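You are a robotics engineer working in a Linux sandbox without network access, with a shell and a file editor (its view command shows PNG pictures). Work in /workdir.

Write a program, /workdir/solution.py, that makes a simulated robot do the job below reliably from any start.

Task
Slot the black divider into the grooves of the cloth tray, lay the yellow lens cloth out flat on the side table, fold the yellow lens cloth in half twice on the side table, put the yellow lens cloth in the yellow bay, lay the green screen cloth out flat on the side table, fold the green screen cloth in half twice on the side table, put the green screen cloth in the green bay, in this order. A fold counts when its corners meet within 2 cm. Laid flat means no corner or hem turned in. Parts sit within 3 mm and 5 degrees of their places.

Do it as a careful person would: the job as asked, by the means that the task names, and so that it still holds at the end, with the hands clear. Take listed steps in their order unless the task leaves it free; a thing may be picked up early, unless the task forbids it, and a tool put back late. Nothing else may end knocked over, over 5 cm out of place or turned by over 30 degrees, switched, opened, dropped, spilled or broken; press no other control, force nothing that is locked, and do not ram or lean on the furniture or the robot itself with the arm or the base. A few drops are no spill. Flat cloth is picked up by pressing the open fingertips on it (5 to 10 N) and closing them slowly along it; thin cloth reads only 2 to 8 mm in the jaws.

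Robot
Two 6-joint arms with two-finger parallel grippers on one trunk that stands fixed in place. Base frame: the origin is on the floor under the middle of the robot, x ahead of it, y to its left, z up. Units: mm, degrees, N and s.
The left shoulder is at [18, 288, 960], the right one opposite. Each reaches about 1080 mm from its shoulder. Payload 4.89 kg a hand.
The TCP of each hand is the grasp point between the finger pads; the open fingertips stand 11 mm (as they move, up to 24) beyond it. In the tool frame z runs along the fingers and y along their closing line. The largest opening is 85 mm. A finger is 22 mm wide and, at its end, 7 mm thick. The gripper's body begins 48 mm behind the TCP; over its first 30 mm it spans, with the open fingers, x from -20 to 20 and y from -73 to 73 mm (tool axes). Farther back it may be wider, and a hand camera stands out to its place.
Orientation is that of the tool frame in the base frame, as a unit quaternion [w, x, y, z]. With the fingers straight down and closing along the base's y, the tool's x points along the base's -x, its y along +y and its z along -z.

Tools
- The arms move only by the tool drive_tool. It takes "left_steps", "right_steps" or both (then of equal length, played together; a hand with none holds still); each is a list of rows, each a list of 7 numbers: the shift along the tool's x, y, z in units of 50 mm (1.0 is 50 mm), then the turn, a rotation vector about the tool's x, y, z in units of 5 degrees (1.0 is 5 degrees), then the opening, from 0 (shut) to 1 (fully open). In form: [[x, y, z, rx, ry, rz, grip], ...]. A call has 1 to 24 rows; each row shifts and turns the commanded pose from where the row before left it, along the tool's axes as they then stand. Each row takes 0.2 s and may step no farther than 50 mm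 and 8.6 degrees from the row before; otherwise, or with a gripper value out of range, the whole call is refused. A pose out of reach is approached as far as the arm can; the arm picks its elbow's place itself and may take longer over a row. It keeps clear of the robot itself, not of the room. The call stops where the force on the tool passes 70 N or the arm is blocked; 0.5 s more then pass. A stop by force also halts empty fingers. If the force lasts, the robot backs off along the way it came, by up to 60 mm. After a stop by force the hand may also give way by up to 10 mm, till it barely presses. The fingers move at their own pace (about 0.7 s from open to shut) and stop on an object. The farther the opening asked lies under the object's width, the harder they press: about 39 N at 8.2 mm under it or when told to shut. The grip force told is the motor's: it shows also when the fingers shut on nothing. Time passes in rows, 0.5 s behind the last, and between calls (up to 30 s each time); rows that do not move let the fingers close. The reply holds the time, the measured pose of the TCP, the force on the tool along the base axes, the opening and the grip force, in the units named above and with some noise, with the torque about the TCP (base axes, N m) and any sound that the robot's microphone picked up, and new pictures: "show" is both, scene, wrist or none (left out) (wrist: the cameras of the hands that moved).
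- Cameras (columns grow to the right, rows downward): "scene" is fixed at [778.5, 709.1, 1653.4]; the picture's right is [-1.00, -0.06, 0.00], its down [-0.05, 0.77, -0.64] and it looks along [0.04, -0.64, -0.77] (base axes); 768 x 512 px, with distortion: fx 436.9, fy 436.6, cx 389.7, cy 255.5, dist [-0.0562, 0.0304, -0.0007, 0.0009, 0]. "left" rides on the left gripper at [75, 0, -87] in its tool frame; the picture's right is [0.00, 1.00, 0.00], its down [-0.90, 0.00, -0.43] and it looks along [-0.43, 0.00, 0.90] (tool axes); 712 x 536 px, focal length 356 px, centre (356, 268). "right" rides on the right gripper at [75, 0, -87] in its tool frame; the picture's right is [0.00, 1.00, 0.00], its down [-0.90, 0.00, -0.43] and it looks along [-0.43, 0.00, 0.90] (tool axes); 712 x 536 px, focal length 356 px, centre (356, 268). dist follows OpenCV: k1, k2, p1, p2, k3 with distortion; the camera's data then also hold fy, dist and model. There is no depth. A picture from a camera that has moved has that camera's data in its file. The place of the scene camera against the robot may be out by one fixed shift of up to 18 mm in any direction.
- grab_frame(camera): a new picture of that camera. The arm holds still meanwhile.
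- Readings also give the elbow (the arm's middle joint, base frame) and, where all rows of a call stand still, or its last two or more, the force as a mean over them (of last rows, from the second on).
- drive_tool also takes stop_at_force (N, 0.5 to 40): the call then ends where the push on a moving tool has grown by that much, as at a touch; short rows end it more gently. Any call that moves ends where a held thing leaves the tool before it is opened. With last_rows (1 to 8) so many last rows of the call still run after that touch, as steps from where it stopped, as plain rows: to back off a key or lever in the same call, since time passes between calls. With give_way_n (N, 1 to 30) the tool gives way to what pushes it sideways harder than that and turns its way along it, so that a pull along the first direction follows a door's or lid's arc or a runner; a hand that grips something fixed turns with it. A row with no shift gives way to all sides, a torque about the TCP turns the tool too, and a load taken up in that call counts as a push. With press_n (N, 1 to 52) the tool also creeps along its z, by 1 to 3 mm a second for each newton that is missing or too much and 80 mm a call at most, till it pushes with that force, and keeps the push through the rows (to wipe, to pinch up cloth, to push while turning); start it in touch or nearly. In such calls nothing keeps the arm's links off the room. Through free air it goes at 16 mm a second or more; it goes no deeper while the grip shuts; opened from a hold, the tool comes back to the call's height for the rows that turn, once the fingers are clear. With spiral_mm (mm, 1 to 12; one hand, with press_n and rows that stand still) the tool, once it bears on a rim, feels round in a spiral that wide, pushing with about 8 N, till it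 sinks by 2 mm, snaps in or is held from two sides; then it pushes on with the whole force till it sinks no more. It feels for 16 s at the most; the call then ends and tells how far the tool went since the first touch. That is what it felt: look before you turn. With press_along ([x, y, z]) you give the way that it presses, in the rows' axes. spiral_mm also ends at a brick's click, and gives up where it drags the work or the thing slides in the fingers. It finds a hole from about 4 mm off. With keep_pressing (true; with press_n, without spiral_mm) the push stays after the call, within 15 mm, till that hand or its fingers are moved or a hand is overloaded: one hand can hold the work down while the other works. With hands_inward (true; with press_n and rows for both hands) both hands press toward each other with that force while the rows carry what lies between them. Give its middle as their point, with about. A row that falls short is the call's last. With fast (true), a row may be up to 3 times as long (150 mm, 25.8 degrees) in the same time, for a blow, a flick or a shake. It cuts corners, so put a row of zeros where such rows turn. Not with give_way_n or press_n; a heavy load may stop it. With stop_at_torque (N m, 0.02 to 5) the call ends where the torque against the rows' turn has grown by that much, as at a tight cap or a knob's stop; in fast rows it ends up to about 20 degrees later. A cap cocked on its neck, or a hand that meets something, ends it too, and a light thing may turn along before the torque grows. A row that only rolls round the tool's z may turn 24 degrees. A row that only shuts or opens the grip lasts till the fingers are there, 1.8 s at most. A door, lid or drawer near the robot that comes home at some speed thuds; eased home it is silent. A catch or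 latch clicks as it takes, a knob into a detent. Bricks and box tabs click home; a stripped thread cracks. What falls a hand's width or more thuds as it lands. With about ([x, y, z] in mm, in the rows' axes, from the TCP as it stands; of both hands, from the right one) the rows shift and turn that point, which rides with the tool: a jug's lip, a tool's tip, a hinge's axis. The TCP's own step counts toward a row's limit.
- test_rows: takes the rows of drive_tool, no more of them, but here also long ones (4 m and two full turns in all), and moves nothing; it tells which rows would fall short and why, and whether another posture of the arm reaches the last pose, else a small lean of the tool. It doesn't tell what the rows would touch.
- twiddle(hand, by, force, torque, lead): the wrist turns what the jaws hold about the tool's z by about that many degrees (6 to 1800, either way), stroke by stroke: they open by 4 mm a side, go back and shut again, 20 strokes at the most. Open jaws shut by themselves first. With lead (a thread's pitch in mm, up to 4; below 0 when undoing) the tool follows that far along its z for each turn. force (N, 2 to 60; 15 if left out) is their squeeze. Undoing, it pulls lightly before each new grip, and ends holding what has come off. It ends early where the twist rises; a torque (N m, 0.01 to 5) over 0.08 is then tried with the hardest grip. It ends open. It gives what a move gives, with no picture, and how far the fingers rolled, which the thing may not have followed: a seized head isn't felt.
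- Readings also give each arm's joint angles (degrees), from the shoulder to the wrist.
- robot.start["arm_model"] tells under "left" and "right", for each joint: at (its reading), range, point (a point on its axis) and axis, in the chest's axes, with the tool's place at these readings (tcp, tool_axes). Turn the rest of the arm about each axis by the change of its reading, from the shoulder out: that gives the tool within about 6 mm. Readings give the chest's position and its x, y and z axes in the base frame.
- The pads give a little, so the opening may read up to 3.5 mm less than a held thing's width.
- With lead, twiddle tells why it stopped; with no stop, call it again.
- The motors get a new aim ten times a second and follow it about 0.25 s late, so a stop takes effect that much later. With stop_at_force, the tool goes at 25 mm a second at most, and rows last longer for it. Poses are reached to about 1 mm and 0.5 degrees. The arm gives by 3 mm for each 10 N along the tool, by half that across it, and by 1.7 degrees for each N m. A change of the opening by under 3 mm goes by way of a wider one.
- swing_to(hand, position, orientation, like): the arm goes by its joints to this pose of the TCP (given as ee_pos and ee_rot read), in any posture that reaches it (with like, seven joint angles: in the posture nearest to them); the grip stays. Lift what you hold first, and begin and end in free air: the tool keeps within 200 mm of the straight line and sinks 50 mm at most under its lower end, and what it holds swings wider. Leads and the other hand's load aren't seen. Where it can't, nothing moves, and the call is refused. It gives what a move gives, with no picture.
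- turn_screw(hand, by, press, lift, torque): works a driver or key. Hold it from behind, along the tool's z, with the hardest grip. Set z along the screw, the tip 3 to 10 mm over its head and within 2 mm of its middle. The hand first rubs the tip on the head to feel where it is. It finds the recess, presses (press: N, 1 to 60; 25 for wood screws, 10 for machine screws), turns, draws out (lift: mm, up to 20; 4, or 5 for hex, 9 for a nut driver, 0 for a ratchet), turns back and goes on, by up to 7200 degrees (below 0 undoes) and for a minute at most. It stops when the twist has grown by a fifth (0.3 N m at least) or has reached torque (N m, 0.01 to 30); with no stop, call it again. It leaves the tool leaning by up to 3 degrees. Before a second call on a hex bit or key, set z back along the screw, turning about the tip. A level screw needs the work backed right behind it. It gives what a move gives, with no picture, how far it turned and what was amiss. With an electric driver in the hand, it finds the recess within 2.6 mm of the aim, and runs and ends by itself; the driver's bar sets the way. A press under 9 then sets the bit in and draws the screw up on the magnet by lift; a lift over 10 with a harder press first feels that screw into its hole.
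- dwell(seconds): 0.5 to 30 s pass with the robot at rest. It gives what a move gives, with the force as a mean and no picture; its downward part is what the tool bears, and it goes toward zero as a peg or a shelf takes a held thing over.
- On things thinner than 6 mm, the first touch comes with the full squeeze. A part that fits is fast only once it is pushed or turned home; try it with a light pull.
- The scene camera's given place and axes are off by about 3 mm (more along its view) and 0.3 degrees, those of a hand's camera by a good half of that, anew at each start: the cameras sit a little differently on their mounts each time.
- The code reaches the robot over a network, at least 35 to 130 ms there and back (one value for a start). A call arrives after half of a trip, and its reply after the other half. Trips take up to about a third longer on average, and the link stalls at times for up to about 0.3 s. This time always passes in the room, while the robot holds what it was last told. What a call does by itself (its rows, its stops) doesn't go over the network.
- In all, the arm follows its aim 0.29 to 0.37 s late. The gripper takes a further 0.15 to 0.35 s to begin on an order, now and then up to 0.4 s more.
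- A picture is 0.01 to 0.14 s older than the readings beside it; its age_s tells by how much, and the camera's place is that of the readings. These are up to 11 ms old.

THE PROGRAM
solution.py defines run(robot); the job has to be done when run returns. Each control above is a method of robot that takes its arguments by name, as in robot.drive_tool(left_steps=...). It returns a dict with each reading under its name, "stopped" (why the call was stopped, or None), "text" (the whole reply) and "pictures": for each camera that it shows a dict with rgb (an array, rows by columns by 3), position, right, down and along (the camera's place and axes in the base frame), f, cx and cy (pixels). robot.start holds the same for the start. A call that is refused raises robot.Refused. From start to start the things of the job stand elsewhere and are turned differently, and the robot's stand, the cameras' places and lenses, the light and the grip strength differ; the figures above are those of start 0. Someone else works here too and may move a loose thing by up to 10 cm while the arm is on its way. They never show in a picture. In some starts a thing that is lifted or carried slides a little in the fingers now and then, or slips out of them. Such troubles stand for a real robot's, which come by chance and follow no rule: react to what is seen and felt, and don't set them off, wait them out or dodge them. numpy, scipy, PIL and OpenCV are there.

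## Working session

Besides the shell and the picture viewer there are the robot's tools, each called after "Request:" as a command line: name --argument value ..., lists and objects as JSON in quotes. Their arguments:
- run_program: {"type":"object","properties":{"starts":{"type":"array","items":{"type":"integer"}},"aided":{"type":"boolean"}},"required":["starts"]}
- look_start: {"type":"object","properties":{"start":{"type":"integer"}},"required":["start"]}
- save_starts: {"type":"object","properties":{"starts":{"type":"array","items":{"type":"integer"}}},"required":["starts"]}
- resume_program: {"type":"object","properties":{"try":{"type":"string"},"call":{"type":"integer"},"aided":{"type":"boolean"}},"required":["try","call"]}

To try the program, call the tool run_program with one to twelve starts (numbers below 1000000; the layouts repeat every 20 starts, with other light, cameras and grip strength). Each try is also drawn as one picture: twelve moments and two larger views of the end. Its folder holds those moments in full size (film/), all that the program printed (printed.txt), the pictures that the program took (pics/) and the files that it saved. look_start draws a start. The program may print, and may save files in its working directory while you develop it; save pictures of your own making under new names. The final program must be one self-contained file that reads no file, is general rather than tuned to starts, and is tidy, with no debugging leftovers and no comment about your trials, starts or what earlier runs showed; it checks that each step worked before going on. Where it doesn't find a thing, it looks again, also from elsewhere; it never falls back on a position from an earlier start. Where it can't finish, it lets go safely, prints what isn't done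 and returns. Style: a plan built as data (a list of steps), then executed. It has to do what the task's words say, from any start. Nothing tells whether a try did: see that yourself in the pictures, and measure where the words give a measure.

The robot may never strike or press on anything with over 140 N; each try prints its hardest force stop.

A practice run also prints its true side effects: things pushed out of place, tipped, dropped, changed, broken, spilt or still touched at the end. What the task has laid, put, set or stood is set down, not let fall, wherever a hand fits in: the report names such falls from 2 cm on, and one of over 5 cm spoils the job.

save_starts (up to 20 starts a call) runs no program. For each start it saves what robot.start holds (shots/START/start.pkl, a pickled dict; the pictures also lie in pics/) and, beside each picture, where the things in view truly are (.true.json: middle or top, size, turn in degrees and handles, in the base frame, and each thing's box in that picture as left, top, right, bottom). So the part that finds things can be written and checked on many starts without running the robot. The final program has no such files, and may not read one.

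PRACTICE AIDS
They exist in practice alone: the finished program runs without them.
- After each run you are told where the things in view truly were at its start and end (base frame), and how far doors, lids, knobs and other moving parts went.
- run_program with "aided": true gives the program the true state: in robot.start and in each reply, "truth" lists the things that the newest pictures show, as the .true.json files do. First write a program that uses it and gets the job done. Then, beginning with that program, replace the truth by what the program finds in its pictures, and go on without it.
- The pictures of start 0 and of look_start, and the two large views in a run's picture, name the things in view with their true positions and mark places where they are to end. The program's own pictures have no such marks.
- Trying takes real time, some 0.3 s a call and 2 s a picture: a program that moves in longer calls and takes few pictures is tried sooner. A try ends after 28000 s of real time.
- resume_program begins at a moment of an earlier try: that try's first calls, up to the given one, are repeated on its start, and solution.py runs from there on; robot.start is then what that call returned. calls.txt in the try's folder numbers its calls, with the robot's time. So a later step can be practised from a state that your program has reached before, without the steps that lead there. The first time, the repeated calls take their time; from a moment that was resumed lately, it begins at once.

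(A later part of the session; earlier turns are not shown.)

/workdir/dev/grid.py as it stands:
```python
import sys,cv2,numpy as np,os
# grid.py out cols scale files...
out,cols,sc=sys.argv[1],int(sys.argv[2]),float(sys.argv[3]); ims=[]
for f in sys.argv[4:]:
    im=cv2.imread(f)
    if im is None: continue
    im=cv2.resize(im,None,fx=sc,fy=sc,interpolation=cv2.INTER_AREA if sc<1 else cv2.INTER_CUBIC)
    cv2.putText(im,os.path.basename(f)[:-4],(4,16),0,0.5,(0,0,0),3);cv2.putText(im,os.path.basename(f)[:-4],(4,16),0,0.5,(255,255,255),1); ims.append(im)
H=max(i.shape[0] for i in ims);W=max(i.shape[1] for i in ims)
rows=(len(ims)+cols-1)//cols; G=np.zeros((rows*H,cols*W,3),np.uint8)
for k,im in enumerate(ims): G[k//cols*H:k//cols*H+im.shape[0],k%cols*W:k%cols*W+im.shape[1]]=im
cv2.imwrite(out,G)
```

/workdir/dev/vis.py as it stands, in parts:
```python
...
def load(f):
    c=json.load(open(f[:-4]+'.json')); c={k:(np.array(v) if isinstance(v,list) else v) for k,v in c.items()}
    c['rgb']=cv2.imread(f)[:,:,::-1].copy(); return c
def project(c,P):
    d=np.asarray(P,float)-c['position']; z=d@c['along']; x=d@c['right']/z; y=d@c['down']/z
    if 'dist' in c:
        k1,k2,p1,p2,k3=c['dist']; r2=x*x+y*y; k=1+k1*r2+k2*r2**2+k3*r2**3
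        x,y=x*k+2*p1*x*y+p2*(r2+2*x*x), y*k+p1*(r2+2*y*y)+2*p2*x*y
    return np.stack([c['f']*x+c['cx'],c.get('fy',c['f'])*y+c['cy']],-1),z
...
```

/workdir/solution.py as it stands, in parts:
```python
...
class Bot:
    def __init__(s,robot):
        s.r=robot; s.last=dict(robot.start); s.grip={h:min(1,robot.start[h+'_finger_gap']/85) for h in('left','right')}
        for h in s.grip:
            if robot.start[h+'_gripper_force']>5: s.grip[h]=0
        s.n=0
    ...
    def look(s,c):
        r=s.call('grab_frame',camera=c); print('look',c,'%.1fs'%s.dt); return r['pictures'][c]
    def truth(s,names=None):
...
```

View /workdir/dev/g.png

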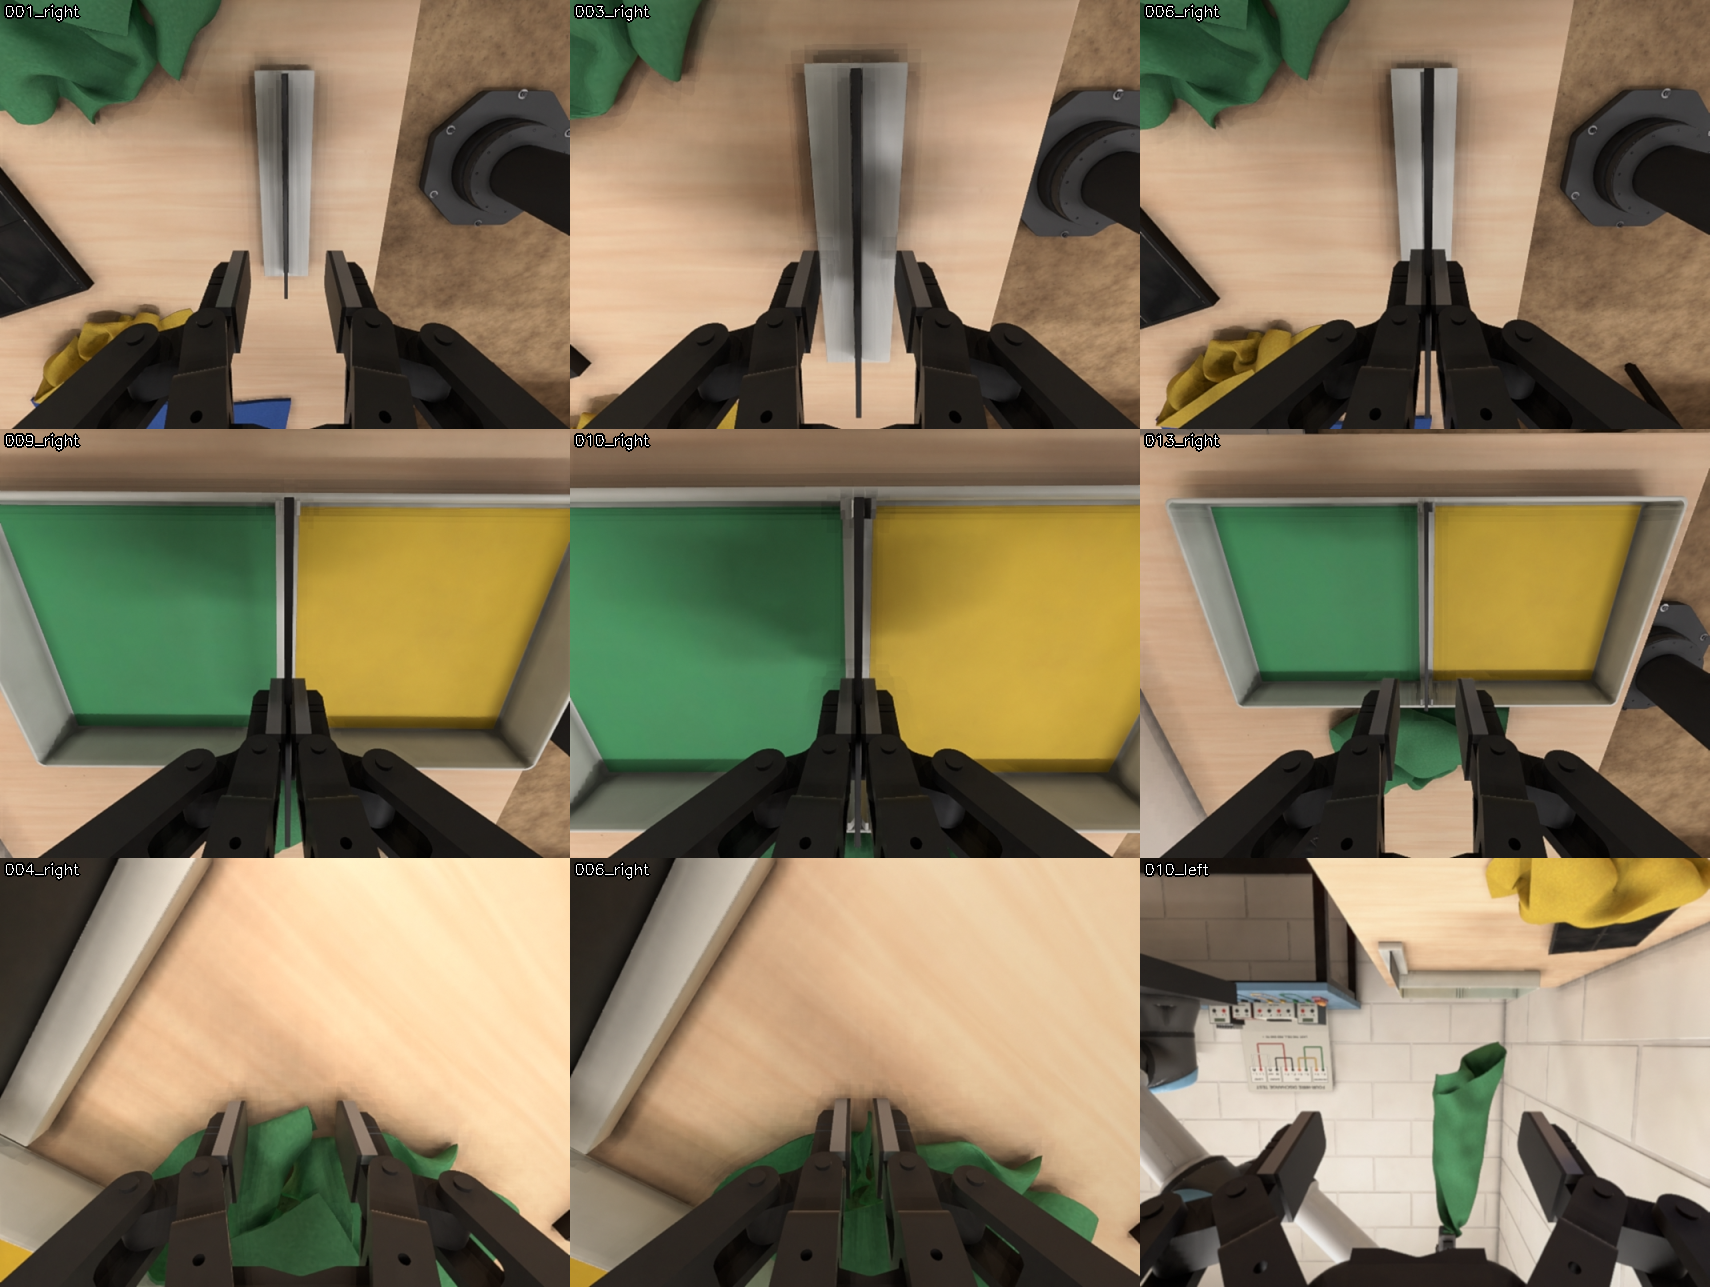

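```bash
cd /workdir/dev; cat > stats.py <<'E'
from vis import *
pts={'table':(660,40,740),'table2':(850,-150,740),'yel':(860,20,780),'grn':(840,-320,790),'blue':(800,250,745),'ybay':(740,-455,744),'gbay':(905,-455,744),'filt':(985,-120,750),'floor':(450,0,0)}
for s in range(0,20):
  for cam in('left','right','scene'):
    c=load(f'../shots/{s}/pics/000_{cam}.png'); out=[]
    for n in ('table','table2','yel','grn','ybay','gbay'):
        uv,z=project(c,pts[n]); u,v=uv.astype(int)
        if 5<u<c['rgb'].shape[1]-5 and 5<v<c['rgb'].shape[0]-5:
            m=np.median(c['rgb'][v-2:v+3,u-2:u+3].reshape(-1,3),0).astype(np.uint8)
            if m.max()>70: 
                h=cv2.cvtColor(m[None,None].astype('f4')/255,cv2.COLOR_RGB2HSV)[0,0]
                out.append('%s %3.0f %.2f %.2f'%(n,*h))
    if cam!='scene' or s%3==0: print(s,cam[0],' | '.join(out))
E
python3 stats.py; cd ..; python3 dev/grid.py dev/g.png 5 0.5 shots/{1,2,3,4,5,6,7,9,11,14}/pics/000_left.png shots/{1,2,3,4,5,6,7,9,11,14}/pics/000_right.png
```

```text
0 l table  27 0.32 0.85 | table2  15 0.08 0.38 | yel  44 0.67 0.78 | grn 135 0.38 0.51
0 r yel  44 0.68 0.65 | grn 136 0.43 0.44 | ybay  46 0.75 0.74 | gbay 137 0.47 0.50
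0 s table  31 0.34 0.71 | table2  29 0.32 0.79 | yel  45 0.69 0.64 | grn  64 0.14 0.43 | ybay  46 0.76 0.73 | gbay 137 0.50 0.50
1 l table  35 0.28 1.00 | yel  46 0.67 0.93 | grn  41 0.21 0.64 | gbay 134 0.47 0.68
1 r yel  43 0.70 0.80 | grn 128 0.39 0.54 | ybay  46 0.72 0.91 | gbay 130 0.44 0.63
2 l table  32 0.34 0.89 | yel  45 0.70 0.80 | grn  31 0.36 0.52 | gbay 133 0.47 0.59
2 r grn 131 0.41 0.65 | ybay  51 0.73 1.00 | gbay 134 0.46 0.76
3 l table  31 0.37 0.84 | yel  43 0.72 0.79 | grn  38 0.30 0.53
3 r table2  31 0.34 0.96 | yel  43 0.71 0.80 | grn 124 0.40 0.50 | ybay  44 0.76 0.90 | gbay 128 0.44 0.60
3 s table  30 0.38 0.98 | table2  36 0.31 1.00 | yel  42 0.73 0.81 | grn 122 0.38 0.50 | ybay  44 0.71 0.97 | gbay 126 0.40 0.67
4 l table  33 0.38 0.90 | yel  44 0.71 0.85
4 r table  32 0.41 0.85 | grn 120 0.40 0.51 | ybay  45 0.79 0.91 | gbay 124 0.45 0.59
5 l table  30 0.35 0.82 | table2  29 0.37 0.49 | yel  44 0.70 0.76 | grn  39 0.33 0.42 | gbay 133 0.47 0.56
5 r grn 133 0.45 0.47 | ybay  48 0.76 0.80 | gbay 134 0.50 0.56
6 l table  37 0.30 0.83 | table2  60 0.06 0.35 | yel  49 0.67 0.76
6 r table2  31 0.33 0.92 | ybay  44 0.76 0.88 | gbay 131 0.46 0.58
6 s table  34 0.31 0.80 | table2  35 0.29 0.83 | yel  46 0.69 0.68 | grn 131 0.43 0.43 | ybay  47 0.68 0.79 | gbay 135 0.45 0.56
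7 l table  34 0.33 0.91 | yel  44 0.70 0.86 | grn  44 0.23 0.64 | gbay 130 0.45 0.65
7 r table  35 0.32 0.96 | table2  40 0.25 1.00 | grn 129 0.40 0.62 | ybay  48 0.72 1.00 | gbay 132 0.46 0.72
8 l table  29 0.41 0.91 | yel  41 0.72 0.85 | grn  36 0.25 0.67
8 r table  31 0.35 0.90 | table2  33 0.33 0.94 | grn 128 0.40 0.51 | ybay  45 0.77 0.90 | gbay 131 0.46 0.60
9 l table  28 0.36 0.88 | yel  43 0.69 0.87
9 r table2  30 0.33 0.89 | grn 131 0.41 0.48 | ybay  45 0.75 0.83 | gbay 133 0.47 0.56
9 s table  27 0.42 0.83 | table2  27 0.39 0.92 | yel  40 0.75 0.70 | grn 119 0.37 0.47 | ybay  41 0.73 0.87 | gbay 122 0.39 0.57
10 l table  35 0.33 0.82 | table2  35 0.14 0.33 | yel  46 0.69 0.80 | grn  50 0.16 0.56
10 r table2  48 0.24 1.00 | yel  46 0.69 0.91 | grn 130 0.42 0.62 | ybay  49 0.71 1.00 | gbay 132 0.47 0.73
11 l table  37 0.30 1.00 | table2  39 0.26 1.00
11 r table2  35 0.25 0.94 | grn 131 0.42 0.56 | ybay  47 0.69 0.94 | gbay 135 0.45 0.67
12 l table  29 0.41 0.79 | yel  42 0.73 0.74
12 r table2  31 0.33 0.99 | grn 131 0.40 0.53 | ybay  45 0.75 0.91 | gbay 133 0.47 0.62
12 s table  28 0.39 0.71 | table2  27 0.37 0.80 | yel  41 0.71 0.62 | grn  44 0.17 0.49 | ybay  43 0.78 0.73 | gbay 132 0.46 0.47
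13 l table  33 0.32 0.98 | table2  30 0.11 0.42 | yel  46 0.68 0.95 | grn  44 0.18 0.73
13 r table2  30 0.07 0.35 | yel  45 0.67 0.85 | grn 134 0.42 0.60 | ybay  49 0.69 0.93 | gbay 136 0.47 0.68
14 l table  30 0.38 0.82 | yel  43 0.72 0.77 | grn  39 0.25 0.60
14 r table2  34 0.29 0.76 | yel  44 0.70 0.62 | grn 130 0.42 0.42 | ybay  47 0.76 0.69 | gbay 134 0.48 0.49
15 l table  35 0.29 0.93 | yel  47 0.67 0.88
15 r table  35 0.32 0.96 | yel  46 0.68 0.83 | grn 132 0.43 0.55 | ybay  47 0.76 0.90 | gbay 134 0.48 0.64
15 s table  37 0.29 0.86 | table2  37 0.26 0.92 | yel  47 0.69 0.72 | grn 132 0.44 0.49 | ybay  48 0.68 0.88 | gbay 137 0.46 0.67
16 l table  36 0.34 1.00 | yel  44 0.70 0.98 | grn  43 0.23 0.73
16 r table  35 0.34 0.84 | table2  35 0.32 0.86 | grn 130 0.42 0.46 | ybay  47 0.77 0.78 | gbay 132 0.48 0.55
17 l table  32 0.39 0.82 | yel  44 0.72 0.78 | grn  40 0.26 0.60
17 r table  33 0.35 0.83 | yel  47 0.69 0.76 | grn 131 0.43 0.48 | ybay  47 0.77 0.80 | gbay 133 0.49 0.56
18 l table  35 0.34 0.98 | yel  44 0.70 0.90 | grn  36 0.36 0.59 | gbay 130 0.46 0.66
18 r yel  44 0.71 1.00 | grn 121 0.38 0.67 | ybay  48 0.76 1.00 | gbay 126 0.44 0.74
18 s table  43 0.29 1.00 | table2  51 0.22 1.00 | yel  44 0.70 0.94 | grn 126 0.40 0.61 | ybay  44 0.70 0.98 | gbay 128 0.40 0.72
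19 l table  32 0.29 0.94 | yel  46 0.66 0.87 | grn  70 0.22 0.53 | gbay 139 0.49 0.64
19 r table  36 0.28 0.74 | yel  48 0.66 0.65 | grn 139 0.46 0.45 | ybay  49 0.73 0.73 | gbay 141 0.52 0.53
```

View /workdir/dev/g.png

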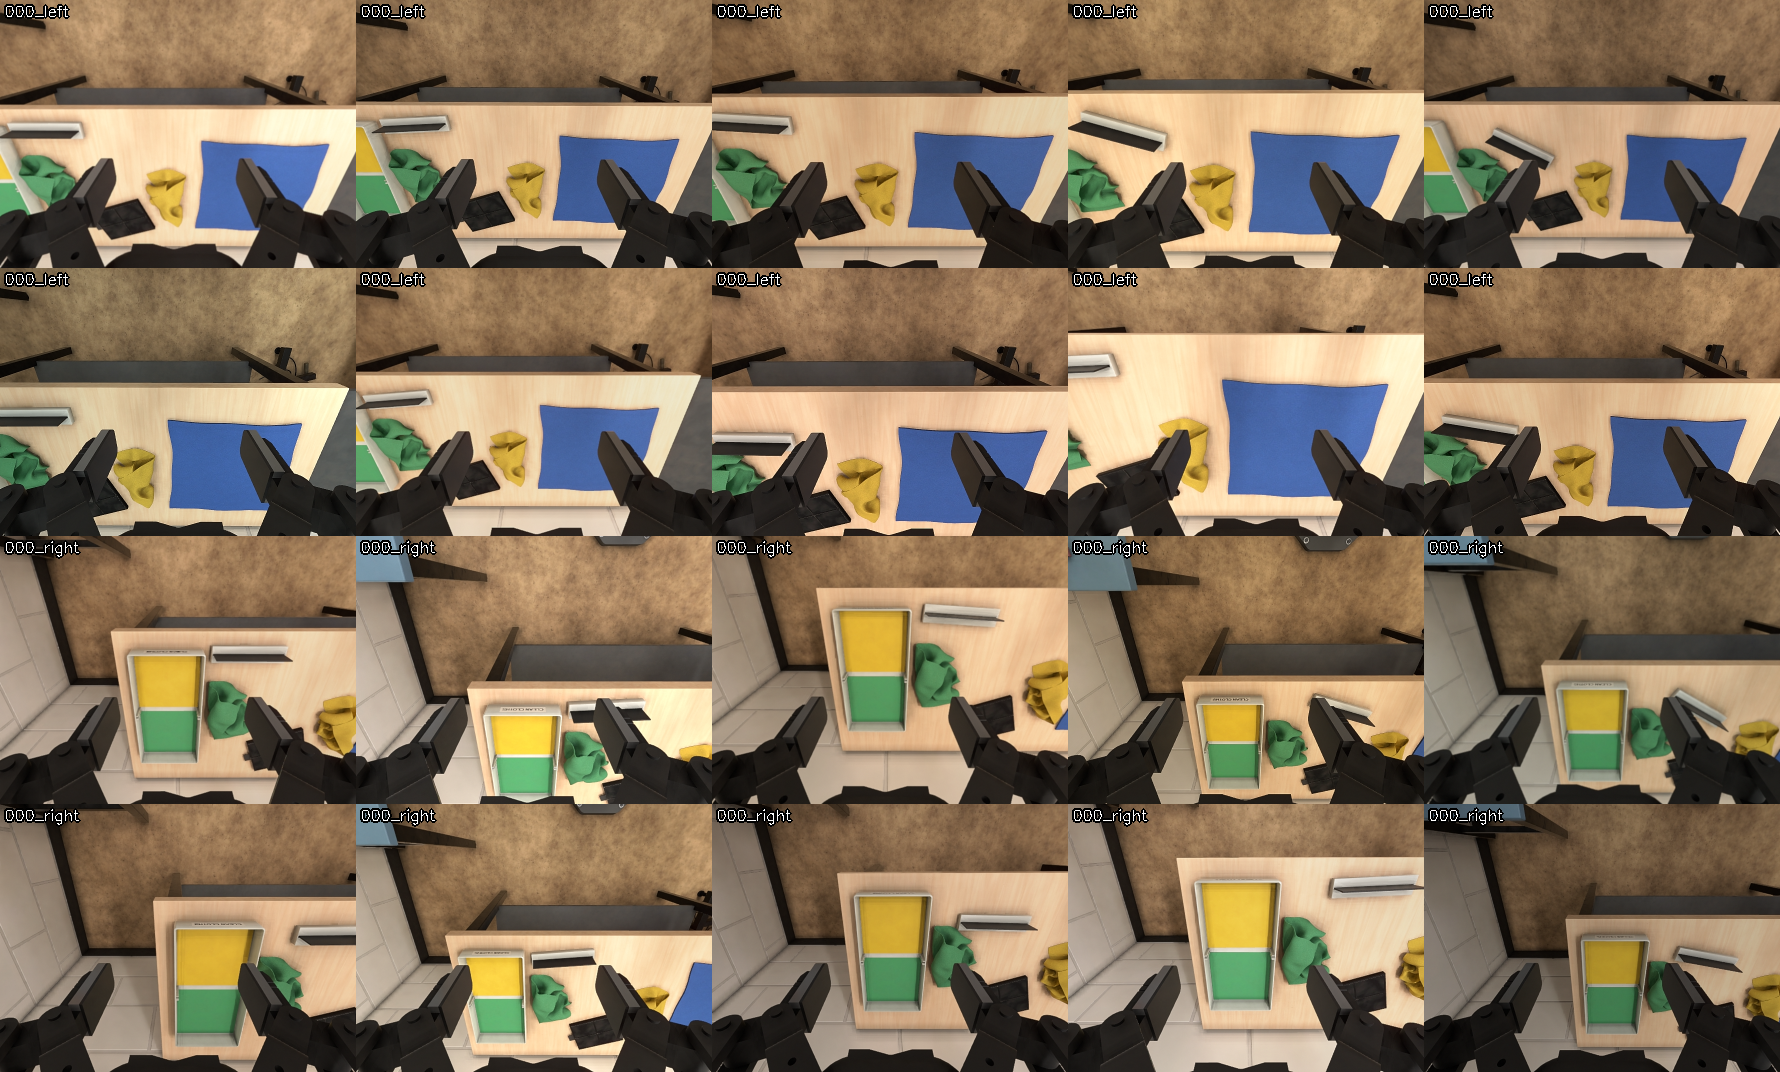

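```bash
cd /workdir; cat > dev/core.py <<'E'
import numpy as np
import cv2
from scipy.spatial.transform import Rotation

HANDS = ("left", "right")
SIDE = {"left": 1.0, "right": -1.0}
OTHER = {"left": "right", "right": "left"}
UP = np.array([0.0, 0.0, 1.0])
FULL_GAP = 85.0
TIP = 24.0
TABLE = 740.0

def unit(v):
    v = np.asarray(v, float)
    return v / max(np.linalg.norm(v), 1e-9)

def heading(v):
    return float(np.degrees(np.arctan2(v[1], v[0])))

def toward(angle):
    return np.array([np.cos(np.radians(angle)), np.sin(np.radians(angle))])

def wrap(angle, period=360.0):
    return (angle + period / 2) % period - period / 2

def across(v):
    return np.array([-v[1], v[0]])

def tool_axes(yaw, lean=(0.0, 0.0)):
    """Fingers down, turned by yaw; lean is the fingertips' outward slant, a level vector in degrees."""
    slant = Rotation.from_rotvec([lean[1], -lean[0], 0.0], degrees=True)
    return (slant * Rotation.from_euler("z", yaw, degrees=True)).as_matrix() @ np.diag([-1.0, 1.0, -1.0])

class Arms:
    def __init__(self, robot):
        self.robot = robot
        self.now = dict(robot.start)
        self.aim = {h: self.measured(h) for h in HANDS}
        self.grip = {h: (0.0 if self.now[h + "_gripper_force"] > 5 else min(self.gap(h), FULL_GAP)) for h in HANDS}
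        self.base = {"left": np.array([60, 420, 960.]), "right": np.array([60, -420, 960.])}

    def measured(self, hand):
        w, x, y, z = self.now[hand + "_ee_rot"]
        return np.array(self.now[hand + "_ee_pos"], float), Rotation.from_quat([x, y, z, w]).as_matrix()

    def gap(self, hand):
        return self.now[hand + "_finger_gap"]

    def tip(self, hand):
        p, axes = self.aim[hand]
        return p + TIP * axes[:, 2]

    def yaw(self, hand):
        axes = self.aim[hand][1]
        slant = Rotation.align_vectors([-UP], [axes[:, 2]])[0].as_matrix()
        return heading(-(slant @ axes)[:, 0])

    def span(self, hand, p, axes):
        wrist = p - 242.0 * axes[:, 2] - self.base[hand]
        bearing = heading(wrist) + SIDE[hand] * np.degrees(np.arcsin(134.0 / np.hypot(*wrist[:2])))
        out = np.append(toward(bearing), 0.0)
        link = unit(np.cross(axes[:, 2], np.cross(UP, out)))
        link *= np.sign(link @ out)
        wrist = wrist - 100.0 * link
        return float(np.hypot(wrist @ out, wrist[2]))

    def pose(self, hand, tip, yaw, level_jaws=False, lean=(0., 0.)):
        """The most upright reachable pose with the fingertips at tip."""
        tip = np.asarray(tip, float)
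        way = unit((tip - self.base[hand])[:2])
        if level_jaws:
            way = toward(yaw) * np.sign(toward(yaw) @ way)
        for slant in np.arange(0.0, 46.0, 1.0):
            axes = tool_axes(yaw, way * slant + lean)
            p = tip - TIP * axes[:, 2]
            if self.span(hand, p, axes) < 800.0:
                return p, axes
        return None

    def call(self, name, **arguments):
        reply = getattr(self.robot, name)(**arguments)
        self.now.update(reply)
        return reply

    def run(self, paths, show="none", **options):
        """paths: for each hand a list of (position, axes, gap), one a row."""
        count = max(len(path) for path in paths.values())
        for first in range(0, count, 24):
            rows = {}
            for hand, path in paths.items():
                p, axes = self.aim[hand]
                rows[hand + "_steps"] = []
                for q, turned, gap in (path + path[-1:] * count)[first:min(first + 24, count)]:
                    turn = Rotation.from_matrix(axes.T @ turned).as_rotvec(degrees=True)
                    rows[hand + "_steps"].append([float(v) for v in (*(axes.T @ (q - p) / 50), *(turn / 5), gap / FULL_GAP)])
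                    p, axes = q, turned
                self.aim[hand], self.grip[hand] = (p, axes), gap
            reply = self.call("drive_tool", show=show if first + 24 >= count else "none", **rows, **options)
            for hand in paths:
                actual = self.measured(hand)
                if reply["stopped"] or "press_n" in options or np.linalg.norm(actual[0] - self.aim[hand][0]) > 6:
                    self.aim[hand] = actual
            if reply["stopped"]:
                break
        return reply

    def move(self, *stages, step=40.0, turn=8.0, rest=0, gaps=None, **options):
        """Each stage maps hands to poses; the hands pass through the stages together."""
        hands = {h for stage in stages for h in stage}
        at = {h: self.aim[h] for h in hands}
        gap = {h: (gaps or {}).get(h, self.grip[h]) for h in hands}
        paths = {h: [] for h in hands}
        for stage in stages:
            goal = {h: stage.get(h, at[h]) for h in hands}
            turns = {h: Rotation.from_matrix(at[h][1].T @ goal[h][1]).as_rotvec() for h in hands}
            count = int(np.ceil(max(max(np.linalg.norm(goal[h][0] - at[h][0]) / step,
                                        np.degrees(np.linalg.norm(turns[h])) / turn, 0.01) for h in hands)))
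            for h in hands:
                for share in np.arange(1, count + 1) / count:
                    paths[h].append((at[h][0] + share * (goal[h][0] - at[h][0]),
                                     at[h][1] @ Rotation.from_rotvec(share * turns[h]).as_matrix(), gap[h]))
            at = goal
        return self.run({h: path + path[-1:] * rest for h, path in paths.items()}, **options)

    def fingers(self, gaps, **options):
        return self.run({h: [(*self.aim[h], g) for g in np.atleast_1d(gap)] for h, gap in gaps.items()}, **options)

    def picture(self, camera):
        return self.call("grab_frame", camera=camera)["pictures"][camera]

ORIGIN = np.array([540.0, -600.0])
SHAPE = (600, 1120)
GRID = np.stack(np.meshgrid(np.arange(SHAPE[0]), np.arange(SHAPE[1]), indexing="ij"), -1) + ORIGIN

def project(picture, points):
    offset = np.asarray(points, float) - picture["position"]
    depth = np.maximum(offset @ picture["along"], 1.0)
    x, y = offset @ picture["right"] / depth, offset @ picture["down"] / depth
    if "dist" in picture:
        k1, k2, p1, p2, k3 = picture["dist"]
        r2 = x * x + y * y
        k = 1 + k1 * r2 + k2 * r2 ** 2 + k3 * r2 ** 3
        x, y = x * k + 2 * p1 * x * y + p2 * (r2 + 2 * x * x), y * k + p1 * (r2 + 2 * y * y) + 2 * p2 * x * y
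    return np.stack([picture["f"] * x + picture["cx"], picture.get("fy", picture["f"]) * y + picture["cy"]], -1)

def top_view(picture, height):
    pixels = project(picture, np.dstack([GRID, np.full(SHAPE, height)])).astype(np.float32)
    return cv2.remap(picture["rgb"], pixels[..., 0], pixels[..., 1], cv2.INTER_LINEAR)

COLOURS = {"yellow": (36, 64, 0.54, 0.15), "green": (95, 170, 0.25, 0.08), "blue": (200, 245, 0.35, 0.1)}

def colour_mask(rgb, colour):
    h, s, v = cv2.split(cv2.cvtColor(cv2.GaussianBlur(rgb, (0, 0), 0.8).astype(np.float32) / 255, cv2.COLOR_RGB2HSV))
    low, high, vivid, bright = COLOURS[colour]
    return ((h > low) & (h < high) & (s > vivid) & (v > bright)).astype(np.uint8)

def outline(mask):
    """The largest region's border, counter-clockwise, a point every millimetre."""
    contours = cv2.findContours(mask, cv2.RETR_EXTERNAL, cv2.CHAIN_APPROX_NONE)[0]
    if not contours:
        return None
    points = max(contours, key=cv2.contourArea)[:, 0, ::-1] + ORIGIN
    if len(points) < 100:
        return None
    if cv2.contourArea(points.astype(np.float32), True) < 0:
        points = points[::-1]
    points = (np.roll(points, 1, 0) + 2 * points + np.roll(points, -1, 0)) / 4
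    closed = np.vstack([points, points[:1]])
    length = np.append(0, np.cumsum(np.linalg.norm(np.diff(closed, axis=0), axis=1)))
    return np.stack([np.interp(np.arange(0, length[-1], 1.0), length, closed[:, k]) for k in (0, 1)], 1)

def tips(border):
    found = []
    def angles(k):
        a, b = np.roll(border, k, 0) - border, np.roll(border, -k, 0) - border
        return np.degrees(np.arctan2(b[:, 0] * a[:, 1] - b[:, 1] * a[:, 0], (a * b).sum(1))) % 360
    near, far = angles(7), angles(20)
    both = (near + far) / 2
    n = len(border)
    for i in np.argsort(both):
        if both[i] > 135:
            break
        if all(min((i - t["index"]) % n, (t["index"] - i) % n) > 18 for t in found):
            a, b = unit(border[(i - 20) % n] - border[i]), unit(border[(i + 20) % n] - border[i])
            found.append(dict(index=i, at=border[i], out=-unit(a + b), near=near[i], far=far[i], hems=(a, b)))
    return found
E
cat > dev/dbg.py <<'E'

import os, time, sys, pickle
START=int(os.getcwd().split('start')[-1].split('_')[0]) if 'start' in os.getcwd() else -1
_T0=time.time(); _N=[0]
_call=Arms.call
def _dcall(self,name,**k):
    t=time.time(); r=_call(self,name,**k); _N[0]+=name!='grab_frame'
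    s='#%d %s %.1fs clk %.1f'%(_N[0],name[:5],time.time()-t,r.get('clock',0))
    for h in HANDS:
        if h+'_steps' in k:
            e=np.linalg.norm(np.array(r[h+'_ee_pos'])-self.aim[h][0])
            s+=' %s[%d] %s e%.0f F%s g%.1f'%(h[0].upper(),len(k[h+'_steps']),np.round(r[h+'_ee_pos']).astype(int).tolist(),e,r[h+'_force'],r[h+'_finger_gap'])
    if r.get('stopped'): s+=' STOP '+str(r['stopped'])[:90]
    lines=[l for l in r['text'].split('\n') if not any(l.startswith(p) for p in('clock','left_','right_','chest','left joints','right joints','stopped in'))]
    if lines: s+=' || '+' '.join(lines)[:200]
    if name!='grab_frame': print(s)
    return r
Arms.call=_dcall
_K=[0]
def dsave(name,rgb,border=None,marks=(),box=((560,1060),(-400,300)),text=''):
    im=np.ascontiguousarray(rgb[:,:,::-1]).copy()
    px=lambda p:(int(round(p[1]-ORIGIN[1])),int(round(p[0]-ORIGIN[0])))
    if border is not None:
        for p in border[::4]: cv2.circle(im,px(p),0,(0,0,255),-1)
    for p,d,c in marks:
        cv2.circle(im,px(p),4,c,1)
        if d is not None: cv2.line(im,px(p),px(p+d*18),c,1)
    (x0,x1),(y0,y1)=box
    im=im[int(x0-ORIGIN[0]):int(x1-ORIGIN[0]),int(y0-ORIGIN[1]):int(y1-ORIGIN[1])][::-1,::-1].copy()
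    cv2.putText(im,text,(4,im.shape[0]-8),0,0.55,(0,0,0),3); cv2.putText(im,text,(4,im.shape[0]-8),0,0.55,(255,255,255),1)
    _K[0]+=1; cv2.imwrite('d%02d_%s_%d.png'%(_K[0],name,START),im)
def dpic(name,pic):
    _K[0]+=1; cv2.imwrite('d%02d_%s_%d.png'%(_K[0],name,START),pic['rgb'][:,:,::-1])
def dtruth(arms,key):
    for o in arms.now.get('truth') or []:
        if key in o['name']: print('   T',o['name'],o.get('centre'),o.get('corners'),o.get('top_z'))
E
cat > dev/exp1.py <<'E'

def view(arms,hand,colour,name,pic=None):
    pic=pic or arms.picture(hand); rgb=top_view(pic,TABLE+1); m=colour_mask(rgb,colour); m[GRID[...,1]<-375]=0
    b=outline(m); t=tips(b)
    dsave(name,rgb,b,[(k['at'],k['out'],(255,0,0)) for k in t],text='area %.0f'%np.sqrt(cv2.contourArea(b.astype('f4'))))
    print('  view',name,'side %.0f'%np.sqrt(cv2.contourArea(b.astype('f4'))),[(np.round(k['at']).tolist(),int(k['near']),int(k['far'])) for k in t]); dtruth(arms,colour+(' l' if colour=='yellow' else ' s'))
    return b,t
def pinch(arms,spots,op=36,bite=6,show=True):
    poses={}
    for h,(q,n,yaw) in spots.items():
        c=q+n*(bite-op/2)
        poses[h]=[arms.pose(h,[*c,TABLE+z],yaw,True) for z in (70,6)]
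    arms.move({h:p[0] for h,p in poses.items()},{h:p[1] for h,p in poses.items()},gaps={h:op for h in spots})
    arms.fingers({h:[op]*4 for h in spots},press_n=7)
    r=arms.fingers({h:[op*.7,op*.4,op*.15,0] for h in spots},press_n=7,show='wrist' if show else 'none')
    for h in r['pictures']: dpic('pinch'+h,r['pictures'][h])
def yaw_for(n,want):
    return want+wrap(heading(n)-90-want,180)
def hold(arms,xyz,yaws): return {h:arms.pose(h,xyz[h],yaws[h]) for h in xyz}
def stretch_lay(arms,L,yc,xfar):
    t={h:arms.tip(h) for h in HANDS}; d=max(np.linalg.norm((t['left']-t['right'])),170); d=min(d,L-20)
    rot=wrap(90-heading(t['left']-t['right']))
    yaws={h:arms.yaw(h)+rot for h in HANDS}; yaws={h:90+180*round((y-90)/180) for h,y in yaws.items()}
    print('  yaws',{h:arms.yaw(h) for h in HANDS},yaws)
    at=lambda x,z,d:hold(arms,{h:[x,yc+SIDE[h]*d/2,TABLE+z] for h in HANDS},yaws)
    arms.move(hold(arms,{h:[*t[h][:2],max(t[h][2],TABLE+100)] for h in HANDS},{h:arms.yaw(h) for h in HANDS}),at(680,L+40,d),step=30)
    r=arms.move(at(680,L+40,1.5*L),step=2.5,stop_at_force=2.5)
    t={h:arms.tip(h) for h in HANDS}; d=np.linalg.norm(t['left']-t['right']); print('  taut at',d)
    d-=4; yc=min(yc,95-d/2)
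    arms.move(at(590,L+40,d),rest=2,step=25); dpic('hang',arms.picture('scene'))
    arms.move(at(590,90,d),at(xfar-60,35,d),at(xfar,6,d),step=20)
    return d
def leave(arms,hands):
    arms.fingers({h:[30] for h in hands})
    arms.move({h:(arms.aim[h][0]+[0,0,70],arms.aim[h][1]) for h in hands},step=25)
def run(robot):
    arms=Arms(robot); v=START//20
    colour='yellow' if v%2==0 else 'green'; L=225 if colour=='yellow' else 260; yc=-30
    h='left' if colour=='yellow' else 'right'; o=OTHER[h]; s=SIDE[h]
    if colour=='yellow': q,n=np.array([797.,-43]),unit([-0.45,-1])
    else: q,n=np.array([777.,-251]),unit([0.3,1])
    if v>=2 and colour=='green': q,n=np.array([918.,-234]),unit([0.55,1])
    if colour=='green':
        arms.move({'left':arms.pose('left',[870,20,850],-30,True)}); arms.move({'left':arms.pose('left',[870,20,750],-30,True)},step=25)
        arms.fingers({'left':[0]}); arms.move(hold(arms,{'left':[850,20,950]},{'left':-30}),hold(arms,{'left':[850,380,950]},{'left':0}),hold(arms,{'left':[850,380,790]},{'left':0})); arms.fingers({'left':[85]})
        arms.move(hold(arms,{'left':[700,300,1000]},{'left':0}))
    pinch(arms,{h:(q,n,yaw_for(n,0))})
    H=1.42*L
    y0=-130 if h=='left' else 70
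    P=lambda x,y,z:{h:arms.pose(h,[x,y,TABLE+z],0)}
    arms.move({h:arms.pose(h,[*arms.tip(h)[:2],TABLE+150],arms.yaw(h))},P(760,y0,H+30),step=30,rest=4)
    dpic('hang',arms.picture('scene')); dtruth(arms,colour)
    arms.move(P(760,y0+s*30,H-35),P(760,y0+s*150,H-90),P(760,y0+s*(H+10),70),step=15)
    arms.move({o:arms.pose(o,[720,y0-s*10,TABLE+230],0)})
    b,t=view(arms,o,colour,'drag')
    A=arms.tip(h)[:2]; i=np.argmax(np.linalg.norm(b-A,axis=1)); N=len(b)
    j=min(((i+k)%N for k in(-40,40)),key=lambda j:b[j][0])
    n=-across(unit(b[(j+12)%N]-b[(j-12)%N]))
    pinch(arms,{o:(b[j],n,yaw_for(n,-SIDE[o]*90))})
    stretch_lay(arms,L,yc,820)
    leave(arms,[o]); arms.move({o:arms.pose(o,[700,yc+SIDE[o]*90,TABLE+260],0)})
    b,t=view(arms,o,colour,'lay1')
    k=min(t,key=lambda k:k['at'][0])
    pinch(arms,{o:(k['at'],k['out'],yaw_for(k['out'],-SIDE[o]*45))})
    stretch_lay(arms,L,yc,635+L)
    leave(arms,HANDS)
    arms.move({h:arms.pose(h,[690,yc+SIDE[h]*150,TABLE+280],0) for h in HANDS})
    for h in HANDS: view(arms,h,colour,'lay2')
    print('real',time.time()-_T0)
E
cat dev/core.py dev/dbg.py dev/exp1.py > solution.py; python3 -c "
import solution as s,pickle,numpy as np
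class R: start=pickle.load(open('shots/0/start.pkl','rb'))
a=s.Arms(R)
for h in s.HANDS: print(a.span(h,*a.aim[h]), a.yaw(h))
print(a.span('left',np.array([748,0.7,1148.]),s.tool_axes(0)), a.span('right',np.array([750.4, -58.6, 1190.5]),s.tool_axes(0)))
print(s.tool_axes(0,(20,0))[:,2], s.tool_axes(0,(0,20))[:,2])
for t,y in (([760,-130,1090],0),([870,20,750],-30),([918,-234,746],-29),([860,-140,746],90)): print(a.pose('left',t,y,False), a.pose('right',t,y,True))
"
```

```text
577.0077861542562 -0.0
460.6564238509355 -0.0
816.825707110272 817.942428964271
[ 0.34202014  0.         -0.93969262] [ 0.          0.34202014 -0.93969262]
(array([ 755.11566012, -126.16230438, 1113.18221983]), array([[-0.97893206,  0.01655338,  0.20351416],
       [-0.01655338,  0.98699377, -0.15990398],
       [-0.20351416, -0.15990398, -0.96592583]])) (array([ 760., -130., 1114.]), array([[-1.,  0.,  0.],
       [ 0.,  1.,  0.],
       [ 0.,  0., -1.]]))
(array([870.,  20., 774.]), array([[-0.8660254,  0.5      ,  0.       ],
       [ 0.5      ,  0.8660254,  0.       ],
       [ 0.       ,  0.       , -1.       ]])) (array([867.82741669,  21.25434156, 773.86852549]), array([[-8.61281226e-01,  5.00000000e-01,  9.05243046e-02],
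       [ 4.97260948e-01,  8.66025404e-01, -5.22642316e-02],
       [-1.04528463e-01,  1.04083409e-17, -9.94521895e-01]]))
None (array([ 918., -234.,  770.]), array([[-0.87461971,  0.48480962,  0.        ],
       [ 0.48480962,  0.87461971,  0.        ],
       [ 0.        ,  0.        , -1.        ]]))
(array([ 854.58053791, -136.20637654,  769.0702807 ]), array([[-0.0181992 , -0.97400114,  0.22581092],
       [-0.98726056, -0.0181992 , -0.15806764],
       [ 0.15806764, -0.22581092, -0.9612617 ]])) (array([ 860., -140.,  770.]), array([[-2.22044605e-16, -1.00000000e+00,  0.00000000e+00],
       [-1.00000000e+00,  2.22044605e-16,  0.00000000e+00],
       [ 0.00000000e+00,  0.00000000e+00, -1.00000000e+00]]))
```

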